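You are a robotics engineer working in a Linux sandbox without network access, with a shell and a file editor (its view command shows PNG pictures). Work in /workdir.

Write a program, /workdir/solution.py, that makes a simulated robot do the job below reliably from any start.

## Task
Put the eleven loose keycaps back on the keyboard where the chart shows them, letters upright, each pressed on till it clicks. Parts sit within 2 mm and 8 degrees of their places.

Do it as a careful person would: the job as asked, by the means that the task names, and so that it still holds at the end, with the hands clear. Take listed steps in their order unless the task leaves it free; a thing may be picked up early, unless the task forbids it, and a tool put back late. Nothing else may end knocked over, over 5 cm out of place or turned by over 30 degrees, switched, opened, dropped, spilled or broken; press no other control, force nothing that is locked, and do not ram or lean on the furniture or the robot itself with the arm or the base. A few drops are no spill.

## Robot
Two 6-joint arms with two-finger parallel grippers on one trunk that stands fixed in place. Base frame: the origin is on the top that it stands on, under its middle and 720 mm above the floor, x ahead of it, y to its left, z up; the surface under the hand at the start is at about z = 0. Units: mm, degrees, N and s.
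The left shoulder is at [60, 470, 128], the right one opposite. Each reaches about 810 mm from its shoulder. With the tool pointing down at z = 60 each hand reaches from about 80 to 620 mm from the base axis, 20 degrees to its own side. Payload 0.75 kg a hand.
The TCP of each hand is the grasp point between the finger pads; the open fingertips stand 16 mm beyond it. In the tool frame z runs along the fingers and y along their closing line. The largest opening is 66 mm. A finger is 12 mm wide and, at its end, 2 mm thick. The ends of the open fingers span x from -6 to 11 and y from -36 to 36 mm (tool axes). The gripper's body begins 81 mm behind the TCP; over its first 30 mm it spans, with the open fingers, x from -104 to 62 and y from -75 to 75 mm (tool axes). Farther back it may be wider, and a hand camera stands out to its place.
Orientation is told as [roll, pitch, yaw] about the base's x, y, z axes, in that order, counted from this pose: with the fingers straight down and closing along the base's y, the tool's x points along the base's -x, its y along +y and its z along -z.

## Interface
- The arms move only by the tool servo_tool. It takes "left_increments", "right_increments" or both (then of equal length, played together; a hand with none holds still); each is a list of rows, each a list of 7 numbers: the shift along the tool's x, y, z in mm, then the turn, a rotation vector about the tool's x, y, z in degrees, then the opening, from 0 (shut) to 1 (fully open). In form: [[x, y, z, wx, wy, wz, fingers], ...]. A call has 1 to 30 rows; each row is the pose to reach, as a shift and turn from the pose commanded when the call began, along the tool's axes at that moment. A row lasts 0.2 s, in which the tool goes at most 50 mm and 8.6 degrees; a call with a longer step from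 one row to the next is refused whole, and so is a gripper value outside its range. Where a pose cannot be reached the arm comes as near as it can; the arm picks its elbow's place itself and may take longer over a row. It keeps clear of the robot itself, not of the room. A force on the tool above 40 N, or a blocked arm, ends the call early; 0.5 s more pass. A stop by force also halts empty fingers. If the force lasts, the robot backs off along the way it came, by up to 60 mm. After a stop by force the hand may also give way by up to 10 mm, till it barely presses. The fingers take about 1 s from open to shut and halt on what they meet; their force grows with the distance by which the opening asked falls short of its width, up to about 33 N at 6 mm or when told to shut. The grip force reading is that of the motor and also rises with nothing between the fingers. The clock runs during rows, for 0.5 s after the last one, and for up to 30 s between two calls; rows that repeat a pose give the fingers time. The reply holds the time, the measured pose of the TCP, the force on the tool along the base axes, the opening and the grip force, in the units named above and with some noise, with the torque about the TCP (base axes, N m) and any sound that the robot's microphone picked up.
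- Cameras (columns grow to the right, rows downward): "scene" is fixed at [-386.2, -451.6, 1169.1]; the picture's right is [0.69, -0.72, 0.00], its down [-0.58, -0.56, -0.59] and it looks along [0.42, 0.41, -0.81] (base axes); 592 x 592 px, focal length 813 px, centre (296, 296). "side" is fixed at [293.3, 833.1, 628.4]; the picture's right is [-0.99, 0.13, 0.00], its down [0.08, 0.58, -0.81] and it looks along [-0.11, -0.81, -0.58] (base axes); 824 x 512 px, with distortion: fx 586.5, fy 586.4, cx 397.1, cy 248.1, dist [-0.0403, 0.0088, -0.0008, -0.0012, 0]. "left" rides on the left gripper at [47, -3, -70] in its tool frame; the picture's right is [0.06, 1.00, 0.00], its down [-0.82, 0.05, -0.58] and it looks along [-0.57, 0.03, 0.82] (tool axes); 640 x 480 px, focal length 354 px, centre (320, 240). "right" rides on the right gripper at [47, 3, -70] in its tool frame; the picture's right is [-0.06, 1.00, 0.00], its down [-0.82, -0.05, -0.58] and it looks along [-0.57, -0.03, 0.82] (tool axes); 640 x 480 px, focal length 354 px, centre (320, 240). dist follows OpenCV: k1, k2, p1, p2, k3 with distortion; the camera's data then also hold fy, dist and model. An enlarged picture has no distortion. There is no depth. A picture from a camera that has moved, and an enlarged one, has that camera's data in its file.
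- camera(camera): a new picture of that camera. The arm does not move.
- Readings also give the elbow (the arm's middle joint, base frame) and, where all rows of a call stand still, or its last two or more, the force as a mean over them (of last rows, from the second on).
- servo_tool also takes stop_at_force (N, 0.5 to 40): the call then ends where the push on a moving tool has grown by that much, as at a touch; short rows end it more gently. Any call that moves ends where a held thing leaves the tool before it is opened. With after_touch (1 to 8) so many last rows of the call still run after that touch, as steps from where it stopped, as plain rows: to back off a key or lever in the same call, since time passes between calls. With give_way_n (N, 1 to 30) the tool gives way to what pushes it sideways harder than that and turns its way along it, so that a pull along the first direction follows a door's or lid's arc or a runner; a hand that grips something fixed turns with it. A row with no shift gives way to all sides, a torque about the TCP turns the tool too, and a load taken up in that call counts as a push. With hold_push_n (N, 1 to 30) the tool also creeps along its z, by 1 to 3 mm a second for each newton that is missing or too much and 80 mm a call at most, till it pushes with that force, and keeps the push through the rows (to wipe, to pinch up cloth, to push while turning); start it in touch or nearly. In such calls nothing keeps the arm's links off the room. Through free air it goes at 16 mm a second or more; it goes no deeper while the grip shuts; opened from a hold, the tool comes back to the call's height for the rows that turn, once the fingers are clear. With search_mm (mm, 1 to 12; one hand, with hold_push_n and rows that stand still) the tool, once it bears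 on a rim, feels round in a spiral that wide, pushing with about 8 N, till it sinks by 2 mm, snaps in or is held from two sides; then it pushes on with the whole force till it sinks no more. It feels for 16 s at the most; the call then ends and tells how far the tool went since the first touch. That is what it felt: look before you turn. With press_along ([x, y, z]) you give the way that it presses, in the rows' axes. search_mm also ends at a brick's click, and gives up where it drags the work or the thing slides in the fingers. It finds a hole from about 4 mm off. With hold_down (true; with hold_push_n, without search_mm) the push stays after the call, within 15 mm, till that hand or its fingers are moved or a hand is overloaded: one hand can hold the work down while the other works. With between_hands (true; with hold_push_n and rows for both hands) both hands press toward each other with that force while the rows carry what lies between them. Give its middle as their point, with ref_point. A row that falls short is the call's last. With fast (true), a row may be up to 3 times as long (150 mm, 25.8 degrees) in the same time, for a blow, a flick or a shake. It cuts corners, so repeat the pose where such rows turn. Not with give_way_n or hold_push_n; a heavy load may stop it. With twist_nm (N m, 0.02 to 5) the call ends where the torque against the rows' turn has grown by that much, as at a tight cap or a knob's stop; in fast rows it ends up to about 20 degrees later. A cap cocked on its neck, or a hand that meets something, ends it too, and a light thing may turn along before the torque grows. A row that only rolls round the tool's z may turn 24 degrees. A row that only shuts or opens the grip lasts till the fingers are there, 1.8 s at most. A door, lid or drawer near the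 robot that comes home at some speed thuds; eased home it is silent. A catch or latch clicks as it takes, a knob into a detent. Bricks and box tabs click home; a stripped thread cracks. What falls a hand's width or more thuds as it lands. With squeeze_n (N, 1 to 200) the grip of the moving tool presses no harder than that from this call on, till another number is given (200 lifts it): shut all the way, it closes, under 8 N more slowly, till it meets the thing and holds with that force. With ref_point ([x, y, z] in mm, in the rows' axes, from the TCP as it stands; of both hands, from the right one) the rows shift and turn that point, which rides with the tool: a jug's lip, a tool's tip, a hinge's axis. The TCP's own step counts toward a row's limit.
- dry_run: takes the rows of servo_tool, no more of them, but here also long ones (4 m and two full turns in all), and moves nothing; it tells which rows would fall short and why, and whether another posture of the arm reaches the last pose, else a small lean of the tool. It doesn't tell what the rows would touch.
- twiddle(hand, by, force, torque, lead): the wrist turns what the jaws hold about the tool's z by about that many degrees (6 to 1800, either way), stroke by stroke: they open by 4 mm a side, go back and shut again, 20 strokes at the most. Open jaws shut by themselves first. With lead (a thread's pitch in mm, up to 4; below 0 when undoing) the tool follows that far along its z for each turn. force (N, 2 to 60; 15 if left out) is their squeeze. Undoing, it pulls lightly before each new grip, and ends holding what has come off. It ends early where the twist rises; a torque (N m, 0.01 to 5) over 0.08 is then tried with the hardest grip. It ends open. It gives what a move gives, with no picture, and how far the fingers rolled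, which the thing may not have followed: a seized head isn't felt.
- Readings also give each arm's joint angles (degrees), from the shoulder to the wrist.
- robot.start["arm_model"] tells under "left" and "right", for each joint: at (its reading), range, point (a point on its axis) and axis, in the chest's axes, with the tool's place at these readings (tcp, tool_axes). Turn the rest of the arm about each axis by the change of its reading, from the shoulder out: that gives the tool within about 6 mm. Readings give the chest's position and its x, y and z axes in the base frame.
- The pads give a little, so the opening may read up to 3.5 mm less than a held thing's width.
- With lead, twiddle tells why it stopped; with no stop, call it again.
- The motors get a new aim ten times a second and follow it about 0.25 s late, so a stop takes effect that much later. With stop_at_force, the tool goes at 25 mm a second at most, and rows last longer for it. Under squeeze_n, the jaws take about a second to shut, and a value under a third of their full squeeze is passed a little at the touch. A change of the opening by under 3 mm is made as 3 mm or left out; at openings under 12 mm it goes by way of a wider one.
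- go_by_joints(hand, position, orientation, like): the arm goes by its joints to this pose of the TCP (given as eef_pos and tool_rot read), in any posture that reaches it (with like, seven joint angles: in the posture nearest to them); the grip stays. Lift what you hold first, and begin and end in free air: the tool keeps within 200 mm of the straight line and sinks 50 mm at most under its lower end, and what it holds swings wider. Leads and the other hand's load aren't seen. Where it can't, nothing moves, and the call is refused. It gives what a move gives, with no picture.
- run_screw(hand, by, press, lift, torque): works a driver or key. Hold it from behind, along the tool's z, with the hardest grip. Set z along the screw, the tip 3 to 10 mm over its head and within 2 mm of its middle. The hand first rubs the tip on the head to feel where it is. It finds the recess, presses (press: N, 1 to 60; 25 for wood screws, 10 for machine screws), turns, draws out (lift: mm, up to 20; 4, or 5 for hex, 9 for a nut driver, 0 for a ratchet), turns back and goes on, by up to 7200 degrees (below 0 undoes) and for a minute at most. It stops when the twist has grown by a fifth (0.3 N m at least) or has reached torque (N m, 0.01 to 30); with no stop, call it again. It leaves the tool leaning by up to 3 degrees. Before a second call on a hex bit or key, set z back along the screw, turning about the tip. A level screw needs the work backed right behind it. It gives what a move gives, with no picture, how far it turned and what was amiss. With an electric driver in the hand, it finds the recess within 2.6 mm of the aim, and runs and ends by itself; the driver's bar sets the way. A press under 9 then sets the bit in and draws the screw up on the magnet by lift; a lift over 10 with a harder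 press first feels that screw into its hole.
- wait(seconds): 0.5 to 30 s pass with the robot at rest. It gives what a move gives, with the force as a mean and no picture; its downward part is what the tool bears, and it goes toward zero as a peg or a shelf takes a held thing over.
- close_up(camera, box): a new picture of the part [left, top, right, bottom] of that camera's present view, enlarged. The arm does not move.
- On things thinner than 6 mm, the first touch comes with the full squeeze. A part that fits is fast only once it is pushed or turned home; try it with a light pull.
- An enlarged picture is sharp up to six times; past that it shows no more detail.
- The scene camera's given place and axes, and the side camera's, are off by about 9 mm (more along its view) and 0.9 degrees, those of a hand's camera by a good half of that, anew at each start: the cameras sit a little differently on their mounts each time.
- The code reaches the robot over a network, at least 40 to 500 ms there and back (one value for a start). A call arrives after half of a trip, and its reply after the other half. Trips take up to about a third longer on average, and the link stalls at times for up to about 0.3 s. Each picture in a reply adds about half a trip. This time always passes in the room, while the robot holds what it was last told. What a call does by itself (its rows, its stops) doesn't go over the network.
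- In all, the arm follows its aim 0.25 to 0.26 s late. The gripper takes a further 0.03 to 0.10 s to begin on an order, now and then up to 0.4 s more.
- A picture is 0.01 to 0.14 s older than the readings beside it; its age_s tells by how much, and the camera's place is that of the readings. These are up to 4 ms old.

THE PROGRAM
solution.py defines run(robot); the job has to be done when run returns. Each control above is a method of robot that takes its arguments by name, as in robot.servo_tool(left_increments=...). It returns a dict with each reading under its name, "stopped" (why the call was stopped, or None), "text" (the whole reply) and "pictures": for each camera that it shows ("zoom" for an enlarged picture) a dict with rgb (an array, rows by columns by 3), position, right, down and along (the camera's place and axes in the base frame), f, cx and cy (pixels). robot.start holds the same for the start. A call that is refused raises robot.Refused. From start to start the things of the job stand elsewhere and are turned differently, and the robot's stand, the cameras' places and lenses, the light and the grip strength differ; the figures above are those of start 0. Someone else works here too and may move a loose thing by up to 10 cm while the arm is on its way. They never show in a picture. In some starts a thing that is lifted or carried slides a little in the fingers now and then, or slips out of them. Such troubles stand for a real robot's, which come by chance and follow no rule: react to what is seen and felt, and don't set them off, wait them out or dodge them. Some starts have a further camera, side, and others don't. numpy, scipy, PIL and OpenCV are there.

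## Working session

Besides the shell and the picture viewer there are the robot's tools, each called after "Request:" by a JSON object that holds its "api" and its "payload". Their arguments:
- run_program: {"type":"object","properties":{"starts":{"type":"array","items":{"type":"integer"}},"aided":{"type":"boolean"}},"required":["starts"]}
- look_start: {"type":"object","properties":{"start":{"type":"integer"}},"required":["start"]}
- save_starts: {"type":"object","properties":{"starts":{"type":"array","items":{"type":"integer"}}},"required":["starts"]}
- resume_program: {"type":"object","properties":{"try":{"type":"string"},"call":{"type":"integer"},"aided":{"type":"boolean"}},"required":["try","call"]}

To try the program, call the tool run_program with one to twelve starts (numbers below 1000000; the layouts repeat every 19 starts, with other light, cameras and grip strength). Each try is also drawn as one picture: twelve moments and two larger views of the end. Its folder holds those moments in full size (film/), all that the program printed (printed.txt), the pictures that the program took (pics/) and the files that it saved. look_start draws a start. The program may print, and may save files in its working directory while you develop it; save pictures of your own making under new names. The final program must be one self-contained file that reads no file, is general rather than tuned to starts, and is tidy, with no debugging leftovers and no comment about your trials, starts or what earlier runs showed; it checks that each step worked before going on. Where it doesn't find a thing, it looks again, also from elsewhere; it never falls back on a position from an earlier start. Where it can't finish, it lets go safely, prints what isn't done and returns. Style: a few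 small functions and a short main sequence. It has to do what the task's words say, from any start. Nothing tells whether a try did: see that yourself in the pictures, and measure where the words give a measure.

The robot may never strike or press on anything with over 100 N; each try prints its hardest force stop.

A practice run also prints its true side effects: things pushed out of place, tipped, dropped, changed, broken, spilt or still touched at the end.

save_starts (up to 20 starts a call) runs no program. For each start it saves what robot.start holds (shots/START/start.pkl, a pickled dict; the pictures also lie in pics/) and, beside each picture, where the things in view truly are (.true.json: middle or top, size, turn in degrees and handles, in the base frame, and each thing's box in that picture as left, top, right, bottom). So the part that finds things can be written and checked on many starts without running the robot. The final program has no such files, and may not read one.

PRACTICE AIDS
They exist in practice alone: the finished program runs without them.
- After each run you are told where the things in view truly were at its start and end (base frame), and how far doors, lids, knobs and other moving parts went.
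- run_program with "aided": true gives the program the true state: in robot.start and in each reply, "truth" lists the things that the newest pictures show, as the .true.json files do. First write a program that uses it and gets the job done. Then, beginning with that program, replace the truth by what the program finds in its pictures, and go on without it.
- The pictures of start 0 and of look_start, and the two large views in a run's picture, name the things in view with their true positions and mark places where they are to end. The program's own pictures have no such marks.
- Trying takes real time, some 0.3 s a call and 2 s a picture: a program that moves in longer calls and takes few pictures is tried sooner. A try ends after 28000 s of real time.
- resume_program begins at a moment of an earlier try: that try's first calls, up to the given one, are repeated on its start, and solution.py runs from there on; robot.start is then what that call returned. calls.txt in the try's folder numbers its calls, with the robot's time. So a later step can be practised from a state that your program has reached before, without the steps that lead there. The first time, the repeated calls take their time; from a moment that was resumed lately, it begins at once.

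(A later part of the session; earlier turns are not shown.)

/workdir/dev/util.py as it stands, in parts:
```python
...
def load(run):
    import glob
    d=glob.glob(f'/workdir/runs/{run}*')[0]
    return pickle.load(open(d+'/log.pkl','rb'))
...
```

```bash
cd /workdir/dev; cat f_look.py g_job.py dbg.py rec.py util.py show.py
```

```text
# ---------------------------------------------------------------- looking round

LETTER_BLOCK = np.array([-25, 10, 0])


def learn_mount(room, arm):
    """Finds where the hand's camera truly sits, from the fingers in its picture."""
    fits = []
    for x, y, yaw in ((230, 420, 0), (230, 300, -60), (130, 220, 0), (260, 330, 90)):
        room.travel(arm, hand_at([x, y * arm.sign, 250], yaw * arm.sign))
        view = arm.look()
        tool, quality = find_fingers(view, arm.tool, arm.gap)
        fits.append((quality, inv(tool) @ view.camera))
        if quality > 0.9:
            break
    quality, arm.mount = max(fits, key=lambda fit: fit[0])
    say('mount', len(fits), quality)
    if quality < 0.6:
        raise Trouble(f"the {arm.side} camera does not show its fingers")


def level(board):
    return lifted(flat(board[:2, 3], heading(board)), SEAT_HEIGHT)


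def locate_keyboard(room, arm):
    """Looks from place to place till the keyboard is seen for certain."""
    known = [] if room.board is None else [carry(room.board, LETTER_BLOCK)]
    for place in known + [[x, y, SEAT_HEIGHT] for y in (20, -90, 130) for x in (270, 350, 190)]:
        for back in (210, 160, 135):
            tool = room.viewpoint(arm, place, 0, back)
            if tool is None:
                break
            room.travel(arm, tool)
            view = arm.look()
            sight = find_keyboard(view, level(flat(place, -90)), wide=True)
            if sight is None:
                break
            if sight.sure:
                room.board = level(sight.pose)
                return view, sight
            place = carry(sight.pose, LETTER_BLOCK)
    raise Trouble("the keyboard was not found")


def learn_arm(room, arm):
    """Calibrates an arm by views of the keyboard from all sides, and notes the bare switches."""
    def note(view, sight):
        arm.sightings.append((arm.q, inv(view.camera) @ sight.pose))
        room.board = calibrate(room.arms, room.board)
        room.bare = (room.bare | sight.bare) - sight.lettered

    note(*locate_keyboard(room, arm))
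    for aside, yaw, back in ((0, 0, 150), (25, 45, 130), (-20, -90, 130), (-40, 90, 130), (-25, -170, 130)):
        tool = room.viewpoint(arm, carry(room.board, LETTER_BLOCK + [aside * arm.sign, 0, 0]), yaw * arm.sign, back)
        if tool is not None:
            room.travel(arm, tool)
            view = arm.look()
            sight = find_keyboard(view, room.board)
            if sight and len(sight.lettered) > 7 and not sight.lettered & room.bare:
                note(view, sight)
    say('arm', len(arm.sightings), parts(room.board)[[0, 1, 5]], arm.errors, sorted(room.bare))
    if len(arm.sightings) < 3:
        raise Trouble(f"the {arm.side} hand does not see the keyboard well enough")


def read_chart(room):
    """Finds the chart, and the letter that it shows for each bare switch."""
    for aside, back, lean, arm in product((0, 70, -70), (190, 130, 260), (38, 50), room.arms[::-1]):
        tool = hand_at(carry(room.board, [aside - 25, back, 63]), heading(room.board) + 90, lean, 215) @ pose([20, 0, 0])
        if tool[2, 3] < 215 or arm.solve(tool) is None or room.clearance(tool, OPEN) < 20:
            continue
        room.travel(arm, tool)
        sight, _ = find_chart(arm.look(), room.board)
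        if sight and len(sight.lettered) > 20:
            sight, glyphs = find_chart(arm.look(sight.pose @ pose([-35, 15, 0]), 230), room.board)
            if sight and sight.sure:
                room.chart, room.glyphs = sight.pose, glyphs | room.glyphs
                if room.bare <= set(room.glyphs):
                    return
    raise Trouble("the chart could not be read")


def look_for_caps(room, arm, place, yaw=0, back=260):
    """Notes the spots round a place where a loose cap seems to lie."""
    tool = room.viewpoint(arm, [place[0], place[1], 0], yaw, back)
    if tool is not None:
        room.travel(arm, tool)
        view = arm.look()
        for spot in light_spots(view, finger_mask(view, arm.tool, arm.gap, 2)):
            if room.in_sight(view, spot) and all(norm(spot - known) > 22 for known in room.spots):
                room.spots.append(spot)


def survey(room):
    """Looks over the table, lane by lane, till there is a spot for each bare switch."""
    for y, xs in ((230, (40, 170, 300, 430, 560)), (400, (200, 330, 460, 590)), (70, (120, 230, 360, 490))):
        for arm in sorted(room.arms, key=lambda a: a not in room.working):
            for x in xs:
                if len(room.spots) < len(room.bare):
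                    look_for_caps(room, arm, (x, y * arm.sign))
    say('spots', len(room.spots))


# ---------------------------------------------------------------- fitting caps

GRIP_DEPTH, AJAR, SQUEEZE = 4.8, 28.0, 16


def arm_for(room, place):
    return min(room.arms, key=lambda arm: norm((place - arm.points[0])[:2]))


def see_cap(arm, guess, within, legend=None):
    view = arm.look(guess, 30 + 2 * within)
    return find_cap(view, guess, within, legend, finger_mask(view, arm.tool, arm.gap, 1))


def identify(room, spot):
    """Looks closely at a spot; gives the cap that lies there and the key that it belongs on."""
    arm, seen = arm_for(room, spot), 0
    for yaw in (0, 90, -90, 160):
        tool = room.viewpoint(arm, spot, yaw * arm.sign, 110)
        if tool is None:
            continue
        room.travel(arm, tool)
        cap = see_cap(arm, flat(spot), 22)
        if cap:
            scores = sorted([(0, None)] + [(cap.glyph @ room.glyphs[key], key) for key in room.bare], reverse=True)
            say('cap', NAMES[scores[0][1]], parts(cap.pose), np.round([scores[0][0], scores[1][0]], 2))
            if scores[0][0] > max(0.9, scores[1][0] + 0.04):
                return cap, scores[0][1]
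    raise Trouble(f"no cap could be read at {spot[:2].round()}")


def grasps(leans=(0,)):
    """Poses of the tool in a cap's frame, with the fingertips on the upper part of its walls."""
    return [hand_at([0, 0, CAP_HEIGHT - GRIP_DEPTH], yaw, lean, TIP) for lean in leans for yaw in (90, 0, 180, -90)]


def seat_of(room, key):
    return room.board @ pose(SEATS[key])


def direct_ways(room, cap, key):
    """The arms and grasps that can take a cap straight to its seat."""
    for arm in sorted(room.arms, key=lambda a: norm((cap[:3, 3] + seat_of(room, key)[:3, 3] - 2 * a.points[0])[:2])):
        for grasp in grasps():
            if room.reaches(arm, cap @ grasp, AJAR) and room.reaches(arm, lifted(seat_of(room, key), 12) @ grasp, AJAR):
                yield arm, grasp


def relay(room, cap, key):
    """An arm, a grasp and a free place on the table from where the cap can go on to its seat."""
    places = np.array(list(product(range(100, 400, 30), range(-240, 241, 30), [5])))
    places = places[room.distance(places) > 45]
    places = [p for p in places if all(norm(p - spot) > 50 for spot in room.spots)]
    places.sort(key=lambda p: norm(p - carry(room.board, [0, -120, 0])))
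    for grasp, arm in product(grasps((0, 15, -15, 25, -25)), room.arms):
        if room.reaches(arm, cap @ grasp, AJAR):
            for place, yaw in product(places, (-90, 0, 180)):
                rest = flat(place, yaw)
                if room.reaches(arm, rest @ grasp, AJAR) and any(direct_ways(room, rest, key)):
                    return arm, grasp, rest
    raise Trouble(f"no hand can take the cap at {cap[:2, 3].round()}")


def pick(room, arm, cap, grasp):
    """Takes a cap up; gives it with its pose in the tool frame."""
    arm.opening = AJAR
    room.travel(arm, lifted(cap.pose @ grasp, 35))
    for height, within in ((30, 14), (9, 3)):
        arm.settle(lifted(cap.pose @ grasp, height), 1.5)
        cap = see_cap(arm, cap.pose, within, cap.legend)
        if cap is None:
            raise Trouble("the cap is not where it was")
    n = arm.settle(cap.pose @ grasp, 0.9)
    say(' down', n, parts(inv(cap.pose @ grasp) @ arm.tool), cap.pose[2, 3].round(2), cap.legend[:2])
    arm.grip(0, squeeze_n=SQUEEZE)
    if not 12 < arm.gap < 17.5:
        raise Trouble("the fingers missed the cap")
    arm.step(lifted(arm.tool, 12))
    return in_hand(arm, cap._replace(pose=inv(grasp)), grasp)


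def in_hand(arm, held, grasp):
    """Looks at the held cap; gives it with its present pose in the tool frame."""
    cap = see_cap(arm, arm.tool @ held.pose, 5, held.legend) if arm.gap > 10 else None
    if cap is None:
        raise Trouble("the cap has slipped")
    held = cap._replace(pose=inv(arm.tool) @ cap.pose)
    say(' held', parts(grasp @ held.pose), cap.legend[:2], arm.gap)
    return held


def release(arm):
    arm.grip(arm.gap + 3.5)
    arm.step(lifted(arm.tool, 20))


def set_down(room, arm, held, rest):
    room.travel(arm, lifted(rest, 20) @ inv(held.pose))
    for height in (6, -1):
        arm.settle(lifted(rest, height) @ inv(held.pose), 1.5, 3)
    release(arm)


def seat(room, arm, held, grasp, key):
    """Sets the held cap on its stem and presses it on till it clicks."""
    def over(height):
        return lifted(seat_of(room, key) @ pose(OFF), height) @ inv(held.pose)

    def where():
        return parts(inv(seat_of(room, key)) @ arm.tool @ held.pose)

    OFF = np.zeros(3)
    room.travel(arm, over(35))
    for size in (3.2, 2.6, 2.1, 1.6, 0, 0, 0):
        OFF = size * np.array([np.cos(key), np.sin(key), 0])
        arm.settle(over(14), 1.5)
        sight = find_keyboard(arm.look(), room.board)
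        say(' kb', len(sight.lettered), len(sight.bare), parts(inv(room.board) @ sight.pose))
        room.board = sight.pose
        held = in_hand(arm, held, grasp)
        n = arm.settle(over(6.5), 0.6)
        say(' try', size, n, where())
        arm.heard = ""
        arm.step(over(0))
        for i in range(7):
            say('   ', where()[:5], arm.force, arm.heard)
            if arm.heard:
                break
            arm.glide(arm.aim + arm.solve(lifted(arm.tool, -3)) - arm.q)
        arm.look(seat_of(room, key), 50)
        if arm.heard:
            release(arm)
            room.board = level(room.board)
            return
        arm.glide(arm.solve(lifted(arm.tool, 14)))
        arm.way = -arm.way * 0
    raise Trouble("no click")


def fit_cap(room, spot):
    cap, key = identify(room, spot)
    if not any(direct_ways(room, cap.pose, key)):
        arm, grasp, rest = relay(room, cap.pose, key)
        say('relay', arm.side, parts(rest))
        set_down(room, arm, pick(room, arm, cap, grasp), rest)
        cap = cap._replace(pose=rest)
    arm, grasp = next(direct_ways(room, cap.pose, key))
    say('direct', arm.side, heading(grasp))
    seat(room, arm, pick(room, arm, cap, grasp), grasp, key)
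    room.bare.remove(key)


def body(robot):
    room = Room(robot)
    for arm in room.arms:
        learn_mount(room, arm)
        learn_arm(room, arm)
    read_chart(room)
    survey(room)
    for _ in range(14):
        if not room.spots:
            break
        spot = min(room.spots, key=lambda s: arm_for(room, s) not in room.working)
        room.spots = [s for s in room.spots if s is not spot]
        try:
            fit_cap(room, spot)
        except Trouble as trouble:
            say('TROUBLE', trouble, len(robot.log))
            arm = room.working[0]
            place = arm.tool[:3, 3]
            arm.grip(max(arm.opening, arm.gap + 4))
            arm.step(lifted(arm.tool, 20))
            arm.opening = OPEN
            look_for_caps(room, arm, place)
    for arm in room.arms:
        room.park(arm)
LOG=open('out.txt','w')
def say(*a): print(' '.join(' '.join(str(x).split()) for x in a).replace('[ ','['),file=LOG,flush=True)
NAMES='1234567890QWERTYUIOPASDFGHJKLZXCVBNM'
import pickle
class Rec:
    def __init__(s,robot):
        s._r=robot; s.start=robot.start; s.Refused=robot.Refused; s.log=[('start',{},s._strip(robot.start))]; s.tag=''; s.notes=[]
    def _strip(s,r):
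        d={k:v for k,v in r.items() if k!='pictures'}
        d['pictures']={c:{k:(cv2.imencode('.png',v)[1] if k=='rgb' else v) for k,v in p.items()} for c,p in r.get('pictures',{}).items()}
        return d
    def __getattr__(s,name):
        f=getattr(s._r,name)
        def g(**kw):
            r=f(**kw); d=s._strip(r); d['tag']=s.tag; s.log.append((name,kw,d)); return r
        return g
    def note(s,**kw): s.log[-1][2].update(kw)
    def save(s): pickle.dump(s.log,open('log.pkl','wb'))
def run(robot):
    np.set_printoptions(precision=2,suppress=True,linewidth=200)
    robot=Rec(robot)
    try: body(robot)
    except Exception:
        import traceback; say(traceback.format_exc()[-900:]); print('FAILED')
    finally: robot.save()
import pickle,numpy as np,cv2,sys
from scipy.spatial.transform import Rotation as Rot
from scipy.optimize import least_squares
np.set_printoptions(precision=2,suppress=True,linewidth=180)
R0=np.diag([-1.,1,-1])
def rpy(r): return Rot.from_euler('xyz',r,degrees=True).as_matrix()@R0
def load(run):
    import glob
    d=glob.glob(f'/workdir/runs/{run}*')[0]
    return pickle.load(open(d+'/log.pkl','rb'))
def pic(d):
    p=dict(next(iter(d['pictures'].values()))); p['rgb']=cv2.imdecode(p['rgb'],1); return p
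def T(R,p):
    M=np.eye(4); M[:3,:3]=R; M[:3,3]=p; return M
def campose(p): 
    R=np.array([p['right'],p['down'],p['along']]).T
    return T(Rot.from_matrix(R).as_matrix(),p['position'])
def Kof(p): return np.array([[p['f'],0,p['cx']],[0,p['f'],p['cy']],[0,0,1]])
def app(M,X): return np.asarray(X)@M[:3,:3].T+M[:3,3]
def proj(p,M,X):
    Y=app(M,X); return Y[...,:2]/Y[...,2:]*p['f']+[p['cx'],p['cy']]
def back(p,Mwc,uv,z):
    uv=np.atleast_2d(uv); d=np.c_[(uv-[p['cx'],p['cy']])/p['f'],np.ones(len(uv))]@Mwc[:3,:3].T
    return Mwc[:3,3]+d*((z-Mwc[2,3])/d[:,2])[:,None]
def ex(v): return T(Rot.from_rotvec(v[3:6]).as_matrix(),v[:3])
inv=np.linalg.inv
J6=[0,1,3,4,5,6]
class Kin:
    def __init__(s,start,side):
        m=start['arm_model'][side]; s.at=np.array(m['at'])[J6]; s.pt=np.array(m['point'])[J6]; a=np.array(m['axis'])[J6]; s.ax=a/np.linalg.norm(a,axis=1)[:,None]
        s.M0=T(Rot.from_matrix(np.array(m['tool_axes']).T).as_matrix(),m['tcp']); s.C=T(np.array(start['chest axes']).T,start['chest position'])
    def fk(s,q,jac=False):
        M=s.C.copy(); A=[];P=[]
        for a,p,d in zip(s.ax,s.pt,np.radians(q-s.at)):
            A.append(M[:3,:3]@a);P.append(app(M,p))
            R=cv2.Rodrigues(a*d)[0]; M=M@T(R,p-R@p)
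        M=M@s.M0
        if jac:
            A=np.array(A);P=np.array(P); return M,np.r_[np.cross(A,M[:3,3]-P).T*np.pi/180,A.T]
        return M
    def ik(s,M,q):
        q=np.array(q,float)
        for i in range(20):
            N,J=s.fk(q,True); e=np.r_[M[:3,3]-N[:3,3],Rot.from_matrix(M[:3,:3]@N[:3,:3].T).as_rotvec(degrees=True)]
            q+=np.clip(np.linalg.solve(J,e),-20,20)
            if np.abs(e).max()<1e-4: break
        return q
def read(d,side): return T(rpy(d[side+'_tool_rot']),d[side+'_eef_pos'])
def step(M,row): return M@T(Rot.from_rotvec(row[3:6],degrees=True).as_matrix(),row[:3])
import util,sys,cv2,numpy as np
# show.py run cols width idx...  (the last picture at or before each log index)
L=util.load(sys.argv[1]); cols,w=int(sys.argv[2]),int(sys.argv[3]); ims=[]
for i in map(int,sys.argv[4:]):
    i=min(i,len(L)-1)
    while not L[i][2]['pictures']: i-=1
    im=cv2.resize(util.pic(L[i][2])['rgb'][...,::-1],(w,w*3//4),interpolation=cv2.INTER_AREA); cv2.putText(im,str(i),(4,16),0,.6,(0,255,0),2); ims.append(im)
while len(ims)%cols: ims.append(ims[0]*0)
cv2.imwrite('/tmp/a.png',np.vstack([np.hstack(ims[i:i+cols]) for i in range(0,len(ims),cols)]))
```

```bash
cd /workdir/dev; ls ../runs; cat > lg.py <<'E'
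import util,sys,numpy as np
L=util.load(sys.argv[1])
for r in sys.argv[2:]:
    a,b=map(int,r.split('-'))
    for i in range(a,min(b+1,len(L))):
        n,kw,d=L[i]
        if n=='servo_tool':
            s='left' if 'left_increments' in kw else 'right'
            rows=kw[s+'_increments']
            print(i,s[0],len(rows),'op%.0f'%(rows[-1][6]*66),'t%.1f'%d['clock'],np.array(d[s+'_eef_pos']),np.round(d[s+'_tool_rot']),'gap',d[s+'_finger_gap'],'gf',d[s+'_grip_force'],'F',np.round(d[s+'_ft_force']),d['stopped'] or '',d.get('heard',''),{k:v for k,v in kw.items() if 'incr' not in k} or '')
        else: print(i,n,kw)
    print()
E
python3 lg.py 011 425-445 452-464 560-575 588-607; grep -n -B3 -A3 TROUBLE ../runs/011*/out.txt | tail -70
```

```text
002_start0
003_start0
004_start17
004_start5
004_start6
005_start1
006_start0
007_start0
008_start0
009_start12
009_start16
009_start4
009_start8
010_start12
010_start16
010_start4
011_start0
425 r 2 op28 t645.0 [ 335.3 -152.1   22.8] [  -4.    2. -110.] gap 27.5 gf 0.1 F [1. 0. 3.]   
426 r 1 op28 t646.0 [ 334.1 -152.5   21.1] [  -4.    2. -110.] gap 27.5 gf 0.0 F [-2. -2. -0.]   
427 r 1 op28 t647.0 [ 332.8 -151.8   21. ] [  -5.    2. -110.] gap 27.5 gf 0.1 F [-1. -0.  1.]   
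428 r 1 op28 t648.0 [ 331.9 -152.8   21.4] [  -5.    1. -110.] gap 27.5 gf 0.1 F [-2. -2.  0.]   
429 r 1 op28 t649.1 [ 331.7 -152.3   21.6] [  -5.    1. -110.] gap 27.5 gf 0.0 F [-3. -3.  0.]   
430 r 1 op28 t650.1 [ 333.6 -152.5   21.1] [  -5.    2. -110.] gap 27.5 gf 0.0 F [-1. -1. -0.]   
431 r 1 op28 t651.1 [ 334.3 -152.4   21.6] [  -5.    2. -110.] gap 27.5 gf 0.0 F [-1. -2. -2.]   
432 r 1 op28 t652.1 [ 333.8 -151.3   22. ] [  -5.    2. -110.] gap 27.5 gf 0.0 F [-2. -0. -1.]   
433 r 1 op0 t653.7 [ 334.2 -150.9   23.3] [  -5.    2. -110.] gap 14.8 gf 13.7 F [-1. -0. -0.]   {'squeeze_n': 16}
434 r 2 op0 t654.9 [ 333.5 -150.1   37.7] [  -5.    2. -110.] gap 15.5 gf 0.4 F [ 0. -0. -3.]   
435 close_up {'camera': 'right', 'box': [230, 137, 408, 271]}
436 r 10 op0 t658.3 [215.9  24.4  43.6] [ -5.   1. -92.] gap 14.5 gf 15.9 F [0. 1. 1.]   
437 r 2 op0 t659.5 [216.8  24.1  28.9] [ -5.   2. -92.] gap 14.5 gf 16.3 F [0. 2. 2.]   
438 r 1 op0 t660.5 [216.7  23.8  22.6] [ -6.   2. -93.] gap 14.5 gf 16.1 F [1. 1. 8.]   
439 r 1 op18 t662.1 [216.2  24.9  22.8] [ -6.   2. -93.] gap 18.5 gf 0.1 F [1. 5. 9.]   
440 r 3 op18 t663.5 [214.7  20.6  33.5] [ -6.   1. -92.] gap 18.5 gf 0.0 F [-0.  1. -3.]   
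441 r 28 op18 t670.1 [ 232.9 -407.4  251.3] [5. 1. 0.] gap 18.5 gf 0.1 F [3. 1. 2.]   
442 l 15 op28 t674.0 [220.6  29.3  61.2] [-1.  0.  0.] gap 27.5 gf 0.0 F [ 0. -0.  2.]   
443 l 1 op28 t675.0 [220.4  30.7  51.8] [-1.  0.  1.] gap 27.5 gf 0.1 F [ 0. -1.  2.]   
444 close_up {'camera': 'left', 'box': [198, 68, 428, 241]}
445 l 1 op32 t677.1 [221.4  31.2  50.1] [-0.  1.  1.] gap 31.5 gf 0.0 F [-0.  0.  0.]   

452 r 30 op28 t696.1 [ 341.7 -257.1   85. ] [ -4.  -3. 170.] gap 27.5 gf 0.0 F [1. 1. 3.]   
453 r 2 op28 t697.3 [ 342.2 -257.5   61.4] [ -4.  -3. 175.] gap 27.5 gf 0.1 F [1. 0. 3.]   
454 r 1 op28 t698.3 [ 340.1 -258.9   52.6] [ -4.  -3. 175.] gap 27.5 gf 0.1 F [0. 0. 2.]   
455 close_up {'camera': 'right', 'box': [214, 85, 424, 243]}
456 r 3 op28 t700.3 [ 341.1 -258.9   31.3] [ -3.  -3. 175.] gap 27.5 gf 0.0 F [1. 0. 2.]   
457 close_up {'camera': 'right', 'box': [245, 134, 395, 247]}
458 r 2 op28 t702.1 [ 342.7 -260.3   22.9] [ -3.  -3. 175.] gap 27.5 gf 0.0 F [-0. -0.  2.]   
459 r 1 op28 t703.1 [ 341.4 -260.3   20.9] [ -4.  -3. 175.] gap 27.5 gf 0.1 F [ 5.  3. -2.]   
460 r 1 op28 t704.1 [ 342.4 -260.5   22.7] [ -4.  -2. 174.] gap 27.5 gf 0.0 F [ 2.  2. -3.]   
461 r 1 op28 t705.2 [ 340.6 -260.1   22.4] [ -4.  -3. 175.] gap 27.5 gf 0.0 F [-1. -2.  1.]   
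462 r 1 op0 t707.0 [ 340.6 -260.1   22.3] [ -4.  -3. 175.] gap 14.5 gf 14.9 F [-0.  1.  4.]   {'squeeze_n': 16}
463 r 2 op0 t708.3 [ 339.  -259.6   27.5] [ -4.  -3. 175.] gap 0.0 gf 10.4 F [-2. -2.  1.] stopped in row 2 (right hand): the force on the tool passed its limit at 40 N (the readings are from after the stop); the commanded pose is now the measured one  
464 r 1 op4 t709.5 [ 339.7 -259.1   27.2] [ -4.  -3. 175.] gap 4.0 gf 0.2 F [0. 1. 2.]   

560 r 30 op28 t837.6 [ 339.5 -258.9   78.8] [ -3.  -4. 170.] gap 27.5 gf 0.1 F [3. 3. 0.]   
561 r 2 op28 t838.8 [ 340.5 -259.8   59.4] [ -4.  -3. 175.] gap 27.5 gf 0.0 F [ 0. -0.  3.]   
562 r 1 op28 t839.8 [ 339.6 -259.9   52.5] [ -4.  -3. 175.] gap 27.5 gf 0.0 F [1. 1. 2.]   
563 close_up {'camera': 'right', 'box': [214, 86, 424, 244]}
564 r 3 op28 t841.9 [ 339.7 -259.9   31. ] [ -3.  -3. 176.] gap 27.5 gf 0.0 F [-0.  1.  3.]   
565 close_up {'camera': 'right', 'box': [244, 133, 395, 246]}
566 r 2 op28 t843.6 [ 341.9 -260.4   22.5] [ -4.  -2. 175.] gap 27.5 gf 0.1 F [1. 1. 2.]   
567 r 1 op28 t844.6 [ 341.3 -260.5   21.9] [ -4.  -3. 175.] gap 27.5 gf 0.1 F [-0.  1.  1.]   
568 r 1 op28 t845.7 [ 339.3 -262.1   21.2] [ -3.  -3. 175.] gap 27.5 gf 0.1 F [-0. -0.  1.]   
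569 r 1 op28 t846.7 [ 339.7 -261.8   22.3] [ -3.  -3. 175.] gap 27.5 gf 0.0 F [ 2.  2. -2.]   
570 r 1 op28 t847.9 [ 339.7 -260.7   22.4] [ -4.  -3. 175.] gap 27.5 gf 0.1 F [ 3.  2. -2.]   
571 r 1 op0 t849.5 [ 340.8 -259.5   24.8] [ -4.  -2. 174.] gap 13.5 gf 16.5 F [3. 2. 0.]   {'squeeze_n': 16}
572 r 2 op0 t851.4 [ 338.5 -259.9   33.4] [ -4.  -3. 175.] gap 0.0 gf 18.1 F [ 1.  1. -0.] stopped in row 2 (right hand): the held thing left the tool; the commanded pose is now the measured one  
573 r 1 op4 t852.6 [ 338.4 -259.8   33.3] [ -4.  -3. 175.] gap 4.0 gf 0.0 F [1. 0. 0.]   
574 r 3 op4 t854.0 [ 335.4 -261.1   45.6] [ -3.  -4. 175.] gap 4.0 gf 0.2 F [ 0.  0. -4.]   
575 r 30 op66 t861.0 [ 326.7 -255.8  236.3] [ 5.  3. 18.] gap 65.5 gf 0.1 F [ 1.  0. -2.]   

588 r 1 op0 t881.9 [ 341.4 -258.2   22.1] [ -4.  -3. 173.] gap 14.5 gf 14.9 F [4. 3. 1.]   {'squeeze_n': 16}
589 r 2 op0 t883.1 [ 338.3 -260.    31.1] [ -4.  -3. 173.] gap 14.5 gf 14.3 F [-1.  0. -4.]   
590 close_up {'camera': 'right', 'box': [230, 137, 408, 271]}
591 r 30 op0 t887.0 [ 337.7 -197.7   88.2] [ -1.  -5. 138.] gap 0.0 gf 11.9 F [-0.  0.  0.] stopped in row 10 (right hand): the held thing left the tool; the commanded pose is now the measured one  
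592 r 30 op0 t893.9 [ 326.1 -135.6   78.4] [  3.  -4. 101.] gap 0.0 gf 11.7 F [-4. -4. -0.]   
593 r 30 op0 t900.7 [300.5 -72.9  62.6] [ 5.  0. 64.] gap 0.0 gf 11.5 F [-3. -4.  1.]   
594 r 30 op0 t907.5 [262.7 -14.1  42.9] [ 3.  4. 27.] gap 0.0 gf 12.1 F [-3. -7. -1.]   
595 r 23 op0 t912.9 [222.8  24.5  23.2] [ 0.  5. -2.] gap 0.0 gf 11.4 F [-2. -6.  1.]   
596 r 2 op0 t914.1 [221.8  27.1  26.7] [ 0.  5. -2.] gap 0.0 gf 11.3 F [ 0.  2. -2.]   
597 r 1 op0 t915.2 [222.5  30.6  26.5] [ 2.  5. -2.] gap 0.0 gf 11.2 F [1. 1. 1.]   
598 r 1 op0 t916.2 [220.6  28.6  22.8] [ 1.  5. -2.] gap 0.0 gf 11.5 F [0. 1. 2.]   
599 r 1 op4 t917.2 [220.6  27.1  21.2] [ 1.  5. -1.] gap 4.0 gf 0.2 F [-2. -4.  1.]   
600 r 3 op4 t918.6 [219.2  24.8  33.8] [ 0.  6. -1.] gap 4.0 gf 0.0 F [ 0.  0. -4.]   
601 r 17 op4 t922.9 [ 232.  -407.7  250.1] [6. 1. 0.] gap 4.0 gf 0.0 F [3. 2. 2.]   
602 l 15 op28 t926.8 [222.6  29.2  61.2] [-1.  0.  1.] gap 27.5 gf 0.1 F [-0. -0.  3.]   
603 l 1 op28 t927.9 [222.3  30.9  51.2] [-1.  0.  1.] gap 27.5 gf 0.1 F [0. 0. 1.]   
604 l 1 op28 t928.9 [220.4  31.6  48.8] [-0.  1.  1.] gap 27.5 gf 0.1 F [-1.  3.  1.]   
605 l 1 op28 t929.9 [219.9  30.8  50. ] [-1.  1.  1.] gap 27.5 gf 0.1 F [ 1. -5. -0.]   
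606 close_up {'camera': 'left', 'box': [197, 72, 429, 246]}
607 l 1 op32 t932.0 [219.5  30.6  50.5] [-1.  1.  1.] gap 31.5 gf 0.1 F [ 1. -1. -2.]   

18-down True [-0.02 0.56 0.18 -0.02 0.08 -0.03] 0.54 [-1.02 1.37]
19-held [-0.11 0.52 0.11 -0.12 0.16 0.56] [-1.2 1.41] 15.0
20-kb 10 4 [0.74 0.53 0.22 0.04 -0.02 0.06]
21:TROUBLE the cap has slipped 125
22-cap R [216.09 350.06 1.01 -0.01 -0.02 -25.84] [0.99 0.82]
23-direct left 90.0
24-down True [-0.47 0.77 0.53 -0.46 0.31 0.39] 0.48 [-1.07 1.35]
--
97- [3.41 -0.43 5.65 0.8 -0.71] [-1.5 2.7 1.8] 
98- [3.65 -0.1 5.65 0.9 -0.81] [-2.2 1.9 6.6] 
99-kb 11 5 [0.2 0.09 -0.09 0.03 0.04 -0.01]
100:TROUBLE the cap has slipped 305
101-cap P [430.76 -285.47 0.6 0.02 -0.05 -132.21] [1. 0.83]
102-direct right 90.0
103-down True [-0.52 0.68 -0.68 -0.1 -0.14 0.17] -0.48 [-1.14 1.4 ]
104-held [0.11 0.21 0.27 0.13 0.15 -0.49] [-1.1 1.45] 14.8
105-kb 12 0 [-0.38 -0.56 0.42 -0.39 0.05 0.06]
106:TROUBLE the cap has slipped 325
107-cap Q [237.09 -263.06 0.55 -0.01 -0.03 -15.31] [1. 0.59]
108-relay right [220. 30. 0. 0. 0. -90.]
109-down True [-0.6 -0.13 0.61 0.19 -0.04 -0.15] 0.16 [-1.26 1.34]
--
136-down True [0.5 0.11 0.71 0.09 0.03 0.18] -0.18 [-1.18 1.31]
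137-held [-0.11 -0.06 0.07 0.26 -0.09 -0.18] [-1.14 1.26] 15.5
138-direct left 90.0
139:TROUBLE the cap is not where it was 445
140-cap C [346.89 -262.41 0.19 -0.02 -0.02 88.72] [1. 0.74]
141-relay right [220. 30. 0. 0. 0. -90.]
142-down True [-0.73 0.26 -0.17 0.01 0.17 -0.16] -0.44 [-1.26 1.35]
143:TROUBLE the cap has slipped 464
144-cap B [179.39 -145.96 1.52 -0.01 -0.01 127.82] [1. 0.81]
145-direct right -0.0
146-down True [0.78 0.85 0.4 -0.23 -0.03 -0.13] 0.0 [-1.06 1.27]
--
188-cap C [345.99 -263.34 -0.14 -0.02 -0.02 88.74] [1. 0.71]
189-relay right [220. 30. 0. 0. 0. -90.]
190-down True [-0.38 0.14 0.13 0.01 -0.12 0.23] -0.21 [-1.26 1.35]
191:TROUBLE the cap has slipped 573
192-cap C [346.46 -261.45 0.2 -0.02 -0.02 86.76] [1. 0.72]
193-relay right [220. 30. 0. 0. 0. -90.]
194-down True [0.42 0.46 0.79 -0.08 0.01 0.28] -0.2 [-1.27 1.34]
195-held [0.02 -0.74 0.05 -0.01 0.29 -0.44] [-1.29 1.38] 14.5
196-direct left 90.0
197:TROUBLE the cap is not where it was 607
```

```bash
cd /workdir/dev; python3 lg.py 011 445-451 578-590; python3 show.py 011 3 420 447 448 457 565 587 590; python3 - <<'E'
import util,numpy as np
L=util.load('011')
for i in (435,444,447,448,449,450,455,457,563,565,590,606):
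    d=L[i][2]
    if 'truth' in d and d['pictures']: print(i,[(t['name'],t.get('middle',t.get('top')),t.get('turn')) for t in d['truth'] if 'cap' in t['name']][:3])
print(L[457][2]['truth'][0]); print(L[463][2]['text']); print(L[463][2]['right_joint angles'])
E
```

```text
445 l 1 op32 t677.1 [221.4  31.2  50.1] [-0.  1.  1.] gap 31.5 gf 0.0 F [-0.  0.  0.]   
446 l 3 op32 t678.5 [221.   32.5  66.2] [-0.  1.  1.] gap 31.5 gf 0.2 F [ 0. -1. -2.]   
447 l 8 op66 t681.0 [199.   30.7 249. ] [1. 1. 0.] gap 65.5 gf 0.1 F [ 1. -2. -2.]   
448 camera {'camera': 'left'}
449 l 14 op66 t685.4 [231.6 421.7 248.7] [-1. -0.  1.] gap 65.5 gf 0.1 F [ 2. -1.  2.]   
450 r 9 op18 t688.1 [ 353.1 -258.   115.4] [ 3.  3. -2.] gap 18.5 gf 0.0 F [-4. -2.  0.]   
451 close_up {'camera': 'right', 'box': [225, 28, 421, 175]}

578 r 7 op66 t865.4 [ 354.6 -255.2  120.6] [ 4.  3. -2.] gap 65.5 gf 0.0 F [ 1. -0.  3.]   
579 close_up {'camera': 'right', 'box': [218, 18, 412, 163]}
580 r 30 op28 t873.2 [ 341.2 -256.2   86.4] [ -4.  -4. 168.] gap 27.5 gf 0.1 F [0. 0. 2.]   
581 r 2 op28 t874.4 [ 340.7 -256.9   62.1] [ -4.  -3. 173.] gap 27.5 gf 0.0 F [-1. -0.  2.]   
582 r 1 op28 t875.5 [ 340.3 -257.8   52.4] [ -4.  -3. 173.] gap 27.5 gf 0.1 F [1. 0. 2.]   
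583 close_up {'camera': 'right', 'box': [214, 87, 424, 244]}
584 r 3 op28 t877.4 [ 340.2 -258.5   31.8] [ -4.  -3. 173.] gap 27.5 gf 0.1 F [-0.  0.  2.]   
585 close_up {'camera': 'right', 'box': [244, 132, 394, 245]}
586 r 2 op28 t879.1 [ 342.2 -260.    22.1] [ -3.  -3. 173.] gap 27.5 gf 0.1 F [1. 0. 3.]   
587 r 2 op28 t880.3 [ 341.3 -259.1   21.7] [ -4.  -3. 172.] gap 27.5 gf 0.0 F [ 4.  2. -1.]   
588 r 1 op0 t881.9 [ 341.4 -258.2   22.1] [ -4.  -3. 173.] gap 14.5 gf 14.9 F [4. 3. 1.]   {'squeeze_n': 16}
589 r 2 op0 t883.1 [ 338.3 -260.    31.1] [ -4.  -3. 173.] gap 14.5 gf 14.3 F [-1.  0. -4.]   
590 close_up {'camera': 'right', 'box': [230, 137, 408, 271]}

435 [('keycap', None, None), ('keycap', None, None), ('keycap', None, None)]
444 [('keycap', None, None), ('keycap', None, None), ('keycap', None, None)]
448 [('keycap', None, None), ('keycap', None, None), ('keycap', None, None)]
455 [('keycap', None, None), ('keycap', None, None), ('keycap', None, None)]
457 [('keycap', None, None), ('keycap', None, None), ('keycap', None, None)]
563 [('keycap', None, None), ('keycap', None, None), ('keycap', None, None)]
565 [('keycap', None, None), ('keycap', None, None), ('keycap', None, None)]
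590 [('keycap', None, None), ('keycap', None, None), ('keycap', None, None)]
606 [('keycap', None, None), ('keycap', None, None), ('keycap', None, None)]
{'name': 'keycap', 'centre': [361.0, 144.0, 27.0], 'size': [18.0, 18.0, 10.0], 'yaw': -90.0, 'tilt': 0, 'foot_top_z': [22.0, 32.0]}
clock: 708.3
left_eef_pos: [231.0, 422.1, 248.0]
left_tool_rot: [-1.5, -0.1, 0.7]
left_ft_force: [0.6, 0.0, 0.0]
left_wrist_torque: [0.01, 0.07, 0.03]
left_finger_gap: 65.5
left_grip_force: 0.0
left_joint angles: [14.1, -34.6, 0.0, 117.2, 1.4, 97.0, 15.0]
left_elbow: [-58.2, 500.0, 408.9]
right_eef_pos: [339.0, -259.6, 27.5]
right_tool_rot: [-3.5, -3.2, 175.1]
right_ft_force: [-1.7, -1.6, 1.1]
right_wrist_torque: [-0.02, -0.04, 0.01]
right_finger_gap: 0.0
right_grip_force: 10.4
right_joint angles: [34.3, 10.6, 0.0, 117.5, 5.9, 52.2, -144.4]
right_elbow: [154.1, -405.9, 412.0]
right joints allow a turn about the tool's z of: [320.0, -30.0]
chest position: [0.0, 0.2, 128.0]
chest axes: [[1.0, 0.0, 0.0], [0.0, 1.0, 0.0], [0.0, 0.0, 1.0]]
hardest press of base, trunk or arm so far: 50 N
stops so far: 8, the hardest at 46 N
stopped in row 2 (right hand): the force on the tool passed its limit at 40 N (the readings are from after the stop); the commanded pose is now the measured one
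[34.3, 10.6, 0.0, 117.5, 5.9, 52.2, -144.4]
```

View /tmp/a.png

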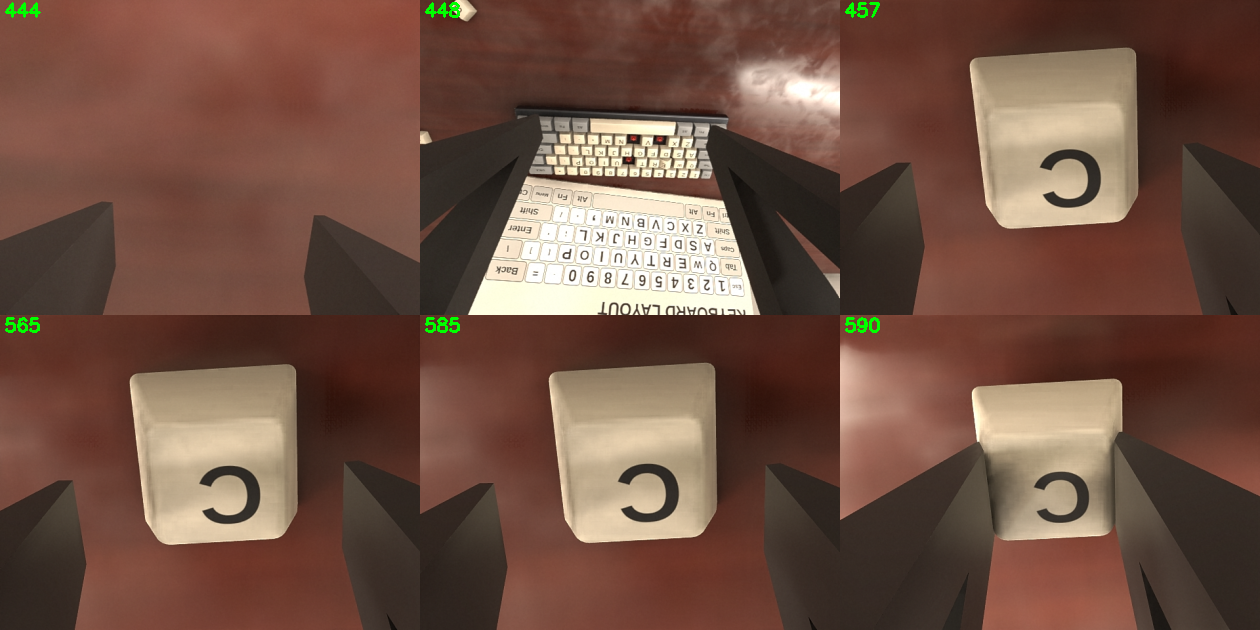

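```bash
cd /workdir/dev; python3 - <<'E'
import util,numpy as np,re
L=util.load('011'); last=None
for i,(n,kw,d) in enumerate(L):
    t=d.get('text','')
    m=[l for l in t.split('\n') if l.startswith('hardest') or l.startswith('stops so')]
    if m and m!=last: print(i,m,d.get('stopped')); last=m
for i in (457,565,585,590):
    d=L[i][2]; print(i,[t for t in d['truth'] if 'cap' in t['name'] and t['centre'][1]<-200])
# all grasps: gap and rise
for i,(n,kw,d) in enumerate(L):
    if 'squeeze_n' in kw:
        s='left' if 'left_increments' in kw else 'right'
        print(i,s,np.array(d[s+'_eef_pos'])-L[i-1][2][s+'_eef_pos'],np.round(d[s+'_tool_rot']),[ (L[j][2].get(s+'_finger_gap'),L[j][2].get(s+'_grip_force')) for j in (i,i+1,i+3)])
E
cat ../runs/011*/calls.txt | sed -n '460,468p'; ls ../runs/011*
```

```text
53 ['stops so far: 1'] stopped in row 5 (right hand): the arm was blocked (upper arm on something outside); the commanded pose is now the measured one
55 ['stops so far: 2'] stopped in row 4 (right hand): the arm was blocked; the commanded pose is now the measured one
63 ['hardest press of base, trunk or arm so far: 50 N', 'stops so far: 3'] stopped in row 12 (right hand): the arm was blocked (upper arm on something outside); the commanded pose is now the measured one
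184 ['hardest press of base, trunk or arm so far: 50 N', 'stops so far: 4, the hardest at 46 N'] stopped in row 1 (left hand): the force on the tool passed its limit at 46 N (the readings are from after the stop); the commanded pose is now the measured one
234 ['hardest press of base, trunk or arm so far: 50 N', 'stops so far: 5, the hardest at 46 N'] stopped in row 1 (left hand): the force on the tool passed its limit at 46 N (the readings are from after the stop); the commanded pose is now the measured one
275 ['hardest press of base, trunk or arm so far: 50 N', 'stops so far: 6, the hardest at 46 N'] stopped in row 1 (left hand): the force on the tool passed its limit at 46 N (the readings are from after the stop); the commanded pose is now the measured one
296 ['hardest press of base, trunk or arm so far: 50 N', 'stops so far: 7, the hardest at 46 N'] stopped in row 1 (left hand): the force on the tool passed its limit at 43 N (the readings are from after the stop); the commanded pose is now the measured one
463 ['hardest press of base, trunk or arm so far: 50 N', 'stops so far: 8, the hardest at 46 N'] stopped in row 2 (right hand): the force on the tool passed its limit at 40 N (the readings are from after the stop); the commanded pose is now the measured one
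457 [{'name': 'keycap', 'centre': [347.0, -260.0, 5.0], 'size': [18.0, 18.0, 10.0], 'yaw': 89.0, 'tilt': 0, 'foot_top_z': [0.0, 10.0]}]
565 [{'name': 'keycap', 'centre': [347.0, -261.0, 5.0], 'size': [18.0, 18.0, 10.0], 'yaw': 89.0, 'tilt': 0, 'foot_top_z': [0.0, 10.0]}]
585 [{'name': 'keycap', 'centre': [347.0, -259.0, 5.0], 'size': [18.0, 18.0, 10.0], 'yaw': 87.0, 'tilt': 0, 'foot_top_z': [0.0, 10.0]}]
590 [{'name': 'keycap', 'centre': [345.0, -260.0, 14.0], 'size': [18.0, 18.0, 10.0], 'yaw': 86.0, 'tilt': 0, 'foot_top_z': [9.0, 19.0]}]
91 left [ 0.9  0.6 -0.5] [   0.   -0. -120.] [(15.2, 15.4), (15.2, 15.5), (15.2, 15.5)]
115 left [ 0.2 -0.2 -0.3] [-0.  1. 63.] [(15.0, 14.5), (15.0, 13.6), (14.5, 16.3)]
137 left [ 0.1  0.1 -0.6] [ 0.  1. 65.] [(15.2, 14.3), (15.0, 14.5), (15.0, 15.0)]
215 left [-0.3 -0.3 -0.3] [-0.  1. 84.] [(15.2, 14.5), (15.2, 14.8), (15.2, 14.5)]
260 left [-0.4  0.8 -1.4] [   1.    0. -126.] [(15.5, 14.0), (15.5, 14.3), (15.5, 14.8)]
318 right [-0.9  0.  -1.4] [  1.   4. -46.] [(15.0, 14.8), (14.8, 14.7), (14.5, 13.8)]
341 right [-1.  -0.8  0.1] [ 3. -1. 70.] [(14.5, 13.6), (14.5, 13.2), (14.5, 13.6)]
357 left [-0.8  0.1 -1.1] [-1.  1.  0.] [(14.5, 14.8), (14.5, 13.8), (14.5, 14.1)]
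386 right [-0.2 -0.1 -0.5] [ 4.  2. 21.] [(14.5, 14.4), (14.5, 14.1), (14.5, 13.8)]
401 left [-0.5 -0.5 -0.4] [-1.  1.  0.] [(14.5, 14.5), (14.5, 14.2), (14.5, 14.8)]
433 right [0.4 0.4 1.3] [  -5.    2. -110.] [(14.8, 13.7), (15.5, 0.4), (14.5, 15.9)]
462 right [ 0.   0.  -0.1] [ -4.  -3. 175.] [(14.5, 14.9), (0.0, 10.4), (4.0, 0.1)]
477 right [ 0.4 -0.9 -2.2] [  3.  -3. 124.] [(16.2, 16.5), (16.0, 14.5), (16.0, 15.2)]
571 right [1.1 1.2 2.4] [ -4.  -2. 174.] [(13.5, 16.5), (0.0, 18.1), (4.0, 0.2)]
588 right [0.1 0.9 0.4] [ -4.  -3. 173.] [(14.5, 14.9), (14.5, 14.3), (0.0, 11.9)]
460 704.1 s servo_tool
461 705.2 s servo_tool
462 707.0 s servo_tool
463 708.3 s servo_tool
464 709.5 s servo_tool
465 711.0 s servo_tool
466 717.9 s servo_tool
467 719.5 s servo_tool
468 719.8 s camera
calls.txt
film
film.png
log.pkl
out.txt
pics
printed.txt
solution.py
```

```bash
cd /workdir/dev; python3 lg.py 011 46-68; python3 - <<'E'
import util,numpy as np,re,glob,pickle
L=util.load('011')
for i in range(48,66):
    d=L[i][2]
    if 'right_elbow' in d: print(i,d['right_elbow'],d['right_joint angles'])
for f in sorted(glob.glob('/workdir/runs/*/log.pkl')):
    L=pickle.load(open(f,'rb'))
    for i,(n,kw,d) in enumerate(L):
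        if d.get('stopped') and 'blocked' in d['stopped']:
            s='left' if 'left_increments' in kw else 'right'
            print(f.split('/')[3],i,d['stopped'][:90],d[s+'_elbow'],d[s+'_eef_pos'],d[s+'_joint angles'])
print(L[0][2]['arm_model']['right'])
E
```

```text
46 l 6 op66 t132.5 [275.3 234.6 260.5] [-1.  0.  1.] gap 66.0 gf 0.0 F [-3.  3. -2.]   
47 camera {'camera': 'left'}
48 l 7 op66 t135.4 [406.9 234.  261.8] [-2.  0.  1.] gap 66.0 gf 0.1 F [-4.  3. -4.]   
49 camera {'camera': 'left'}
50 l 5 op66 t138.1 [496.3 254.4 254.5] [-6. -8.  1.] gap 66.0 gf 0.0 F [-1.  1. -0.]   
51 camera {'camera': 'left'}
52 l 12 op66 t141.9 [232.4 422.2 251.1] [-2. -0.  1.] gap 66.0 gf 0.0 F [ 2. -0.  1.]   
53 r 17 op66 t143.7 [ 223.2 -380.   249.9] [5. 2. 0.] gap 66.0 gf 0.0 F [-0.  1. -1.] stopped in row 5 (right hand): the arm was blocked (upper arm on something outside); the commanded pose is now the measured one  
54 camera {'camera': 'right'}
55 r 10 op66 t145.8 [ 225.8 -375.7  250.9] [ 5.  3. -4.] gap 66.0 gf 0.0 F [2. 2. 2.] stopped in row 4 (right hand): the arm was blocked; the commanded pose is now the measured one  
56 camera {'camera': 'right'}
57 r 7 op66 t148.6 [ 272.8 -228.4  261.7] [3. 4. 0.] gap 66.0 gf 0.0 F [-3. -3. -3.]   
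58 camera {'camera': 'right'}
59 r 7 op66 t151.4 [ 406.  -227.2  263.5] [4. 3. 1.] gap 66.0 gf 0.0 F [-6. -4. -4.]   
60 camera {'camera': 'right'}
61 r 5 op66 t153.9 [ 495.9 -247.3  255.2] [ 9. -6. -0.] gap 66.0 gf 0.0 F [-6. -4. -3.]   
62 camera {'camera': 'right'}
63 r 13 op66 t157.8 [ 232.6 -381.4  276.1] [ 1.  1. -4.] gap 66.0 gf 0.0 F [ 2. -3. -0.] stopped in row 12 (right hand): the arm was blocked (upper arm on something outside); the commanded pose is now the measured one  
64 camera {'camera': 'right'}
65 r 5 op66 t160.2 [ 306.8 -391.5  260.8] [5. 2. 0.] gap 66.0 gf 0.0 F [-3. -2. -2.]   
66 camera {'camera': 'right'}
67 r 7 op66 t163.1 [ 439.8 -393.1  260.7] [5. 1. 0.] gap 66.0 gf 0.1 F [-6. -1. -2.]   
68 camera {'camera': 'right'}

48 [-54.1, -496.9, 411.0] [13.2, -33.6, 0.0, 116.3, 5.7, 97.4, 13.1]
50 [-54.1, -496.9, 411.0] [13.2, -33.6, 0.0, 116.3, 5.7, 97.4, 13.1]
52 [-54.1, -496.9, 411.0] [13.2, -33.7, 0.0, 116.3, 5.7, 97.4, 13.1]
53 [-43.9, -513.0, 412.2] [22.6, -32.9, 0.0, 115.9, 5.9, 96.9, 23.3]
55 [-38.0, -513.9, 413.8] [23.9, -31.8, 0.0, 115.1, 5.5, 96.9, 28.1]
57 [78.0, -451.9, 432.9] [45.2, -6.6, 0.0, 91.3, 5.5, 95.9, 45.7]
59 [168.9, -400.0, 404.9] [32.5, 13.8, 0.0, 65.2, 5.4, 101.4, 33.0]
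61 [210.0, -400.2, 385.1] [24.8, 21.6, 0.0, 55.6, 5.4, 94.0, 25.4]
63 [-29.1, -514.0, 417.1] [26.3, -30.2, 0.0, 108.9, 0.9, 101.5, 30.3]
65 [22.8, -479.2, 432.1] [13.5, -18.4, 0.0, 103.0, 5.3, 96.1, 13.9]
011_start0 53 stopped in row 5 (right hand): the arm was blocked (upper arm on something outside); the c [-43.9, -513.0, 412.2] [223.2, -380.0, 249.9] [22.6, -32.9, 0.0, 115.9, 5.9, 96.9, 23.3]
011_start0 55 stopped in row 4 (right hand): the arm was blocked; the commanded pose is now the measured [-38.0, -513.9, 413.8] [225.8, -375.7, 250.9] [23.9, -31.8, 0.0, 115.1, 5.5, 96.9, 28.1]
011_start0 63 stopped in row 12 (right hand): the arm was blocked (upper arm on something outside); the  [-29.1, -514.0, 417.1] [232.6, -381.4, 276.1] [26.3, -30.2, 0.0, 108.9, 0.9, 101.5, 30.3]
{'at': [41.36, 9.76, 0.0, 79.31, 0.13, 91.8, 41.08], 'range': [[-175.0, 175.0], [-104.0, 70.0], [0.0, 0.0], [2.0, 178.0], [-175.0, 175.0], [-105.0, 126.0], [-175.0, 175.0]], 'point': [[60.0, -470.0, -48.0], [60.0, -470.0, 0.0], [60.0, -470.0, 0.0], [142.2, -397.6, 285.6], [292.3, -265.5, 288.9], [367.4, -199.4, 290.5], [366.0, -200.3, 185.7]], 'axis': [[0.0, 0.0, 1.0], [-0.6608, 0.7506, 0.0], [0.0, 0.0, 0.0], [-0.6608, 0.7506, 0.0], [0.7505, 0.6607, 0.0163], [-0.6608, 0.7506, 0.0023], [-0.0129, -0.0082, -0.9999]], 'slides': [False, False, False, False, False, False, False], 'tcp': [364.9, -201.1, 90.8], 'tool_axes': [[-0.9999, -0.0041, 0.0121], [-0.0042, 1.0, -0.0082], [-0.0121, -0.0082, -0.9999]]}
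```

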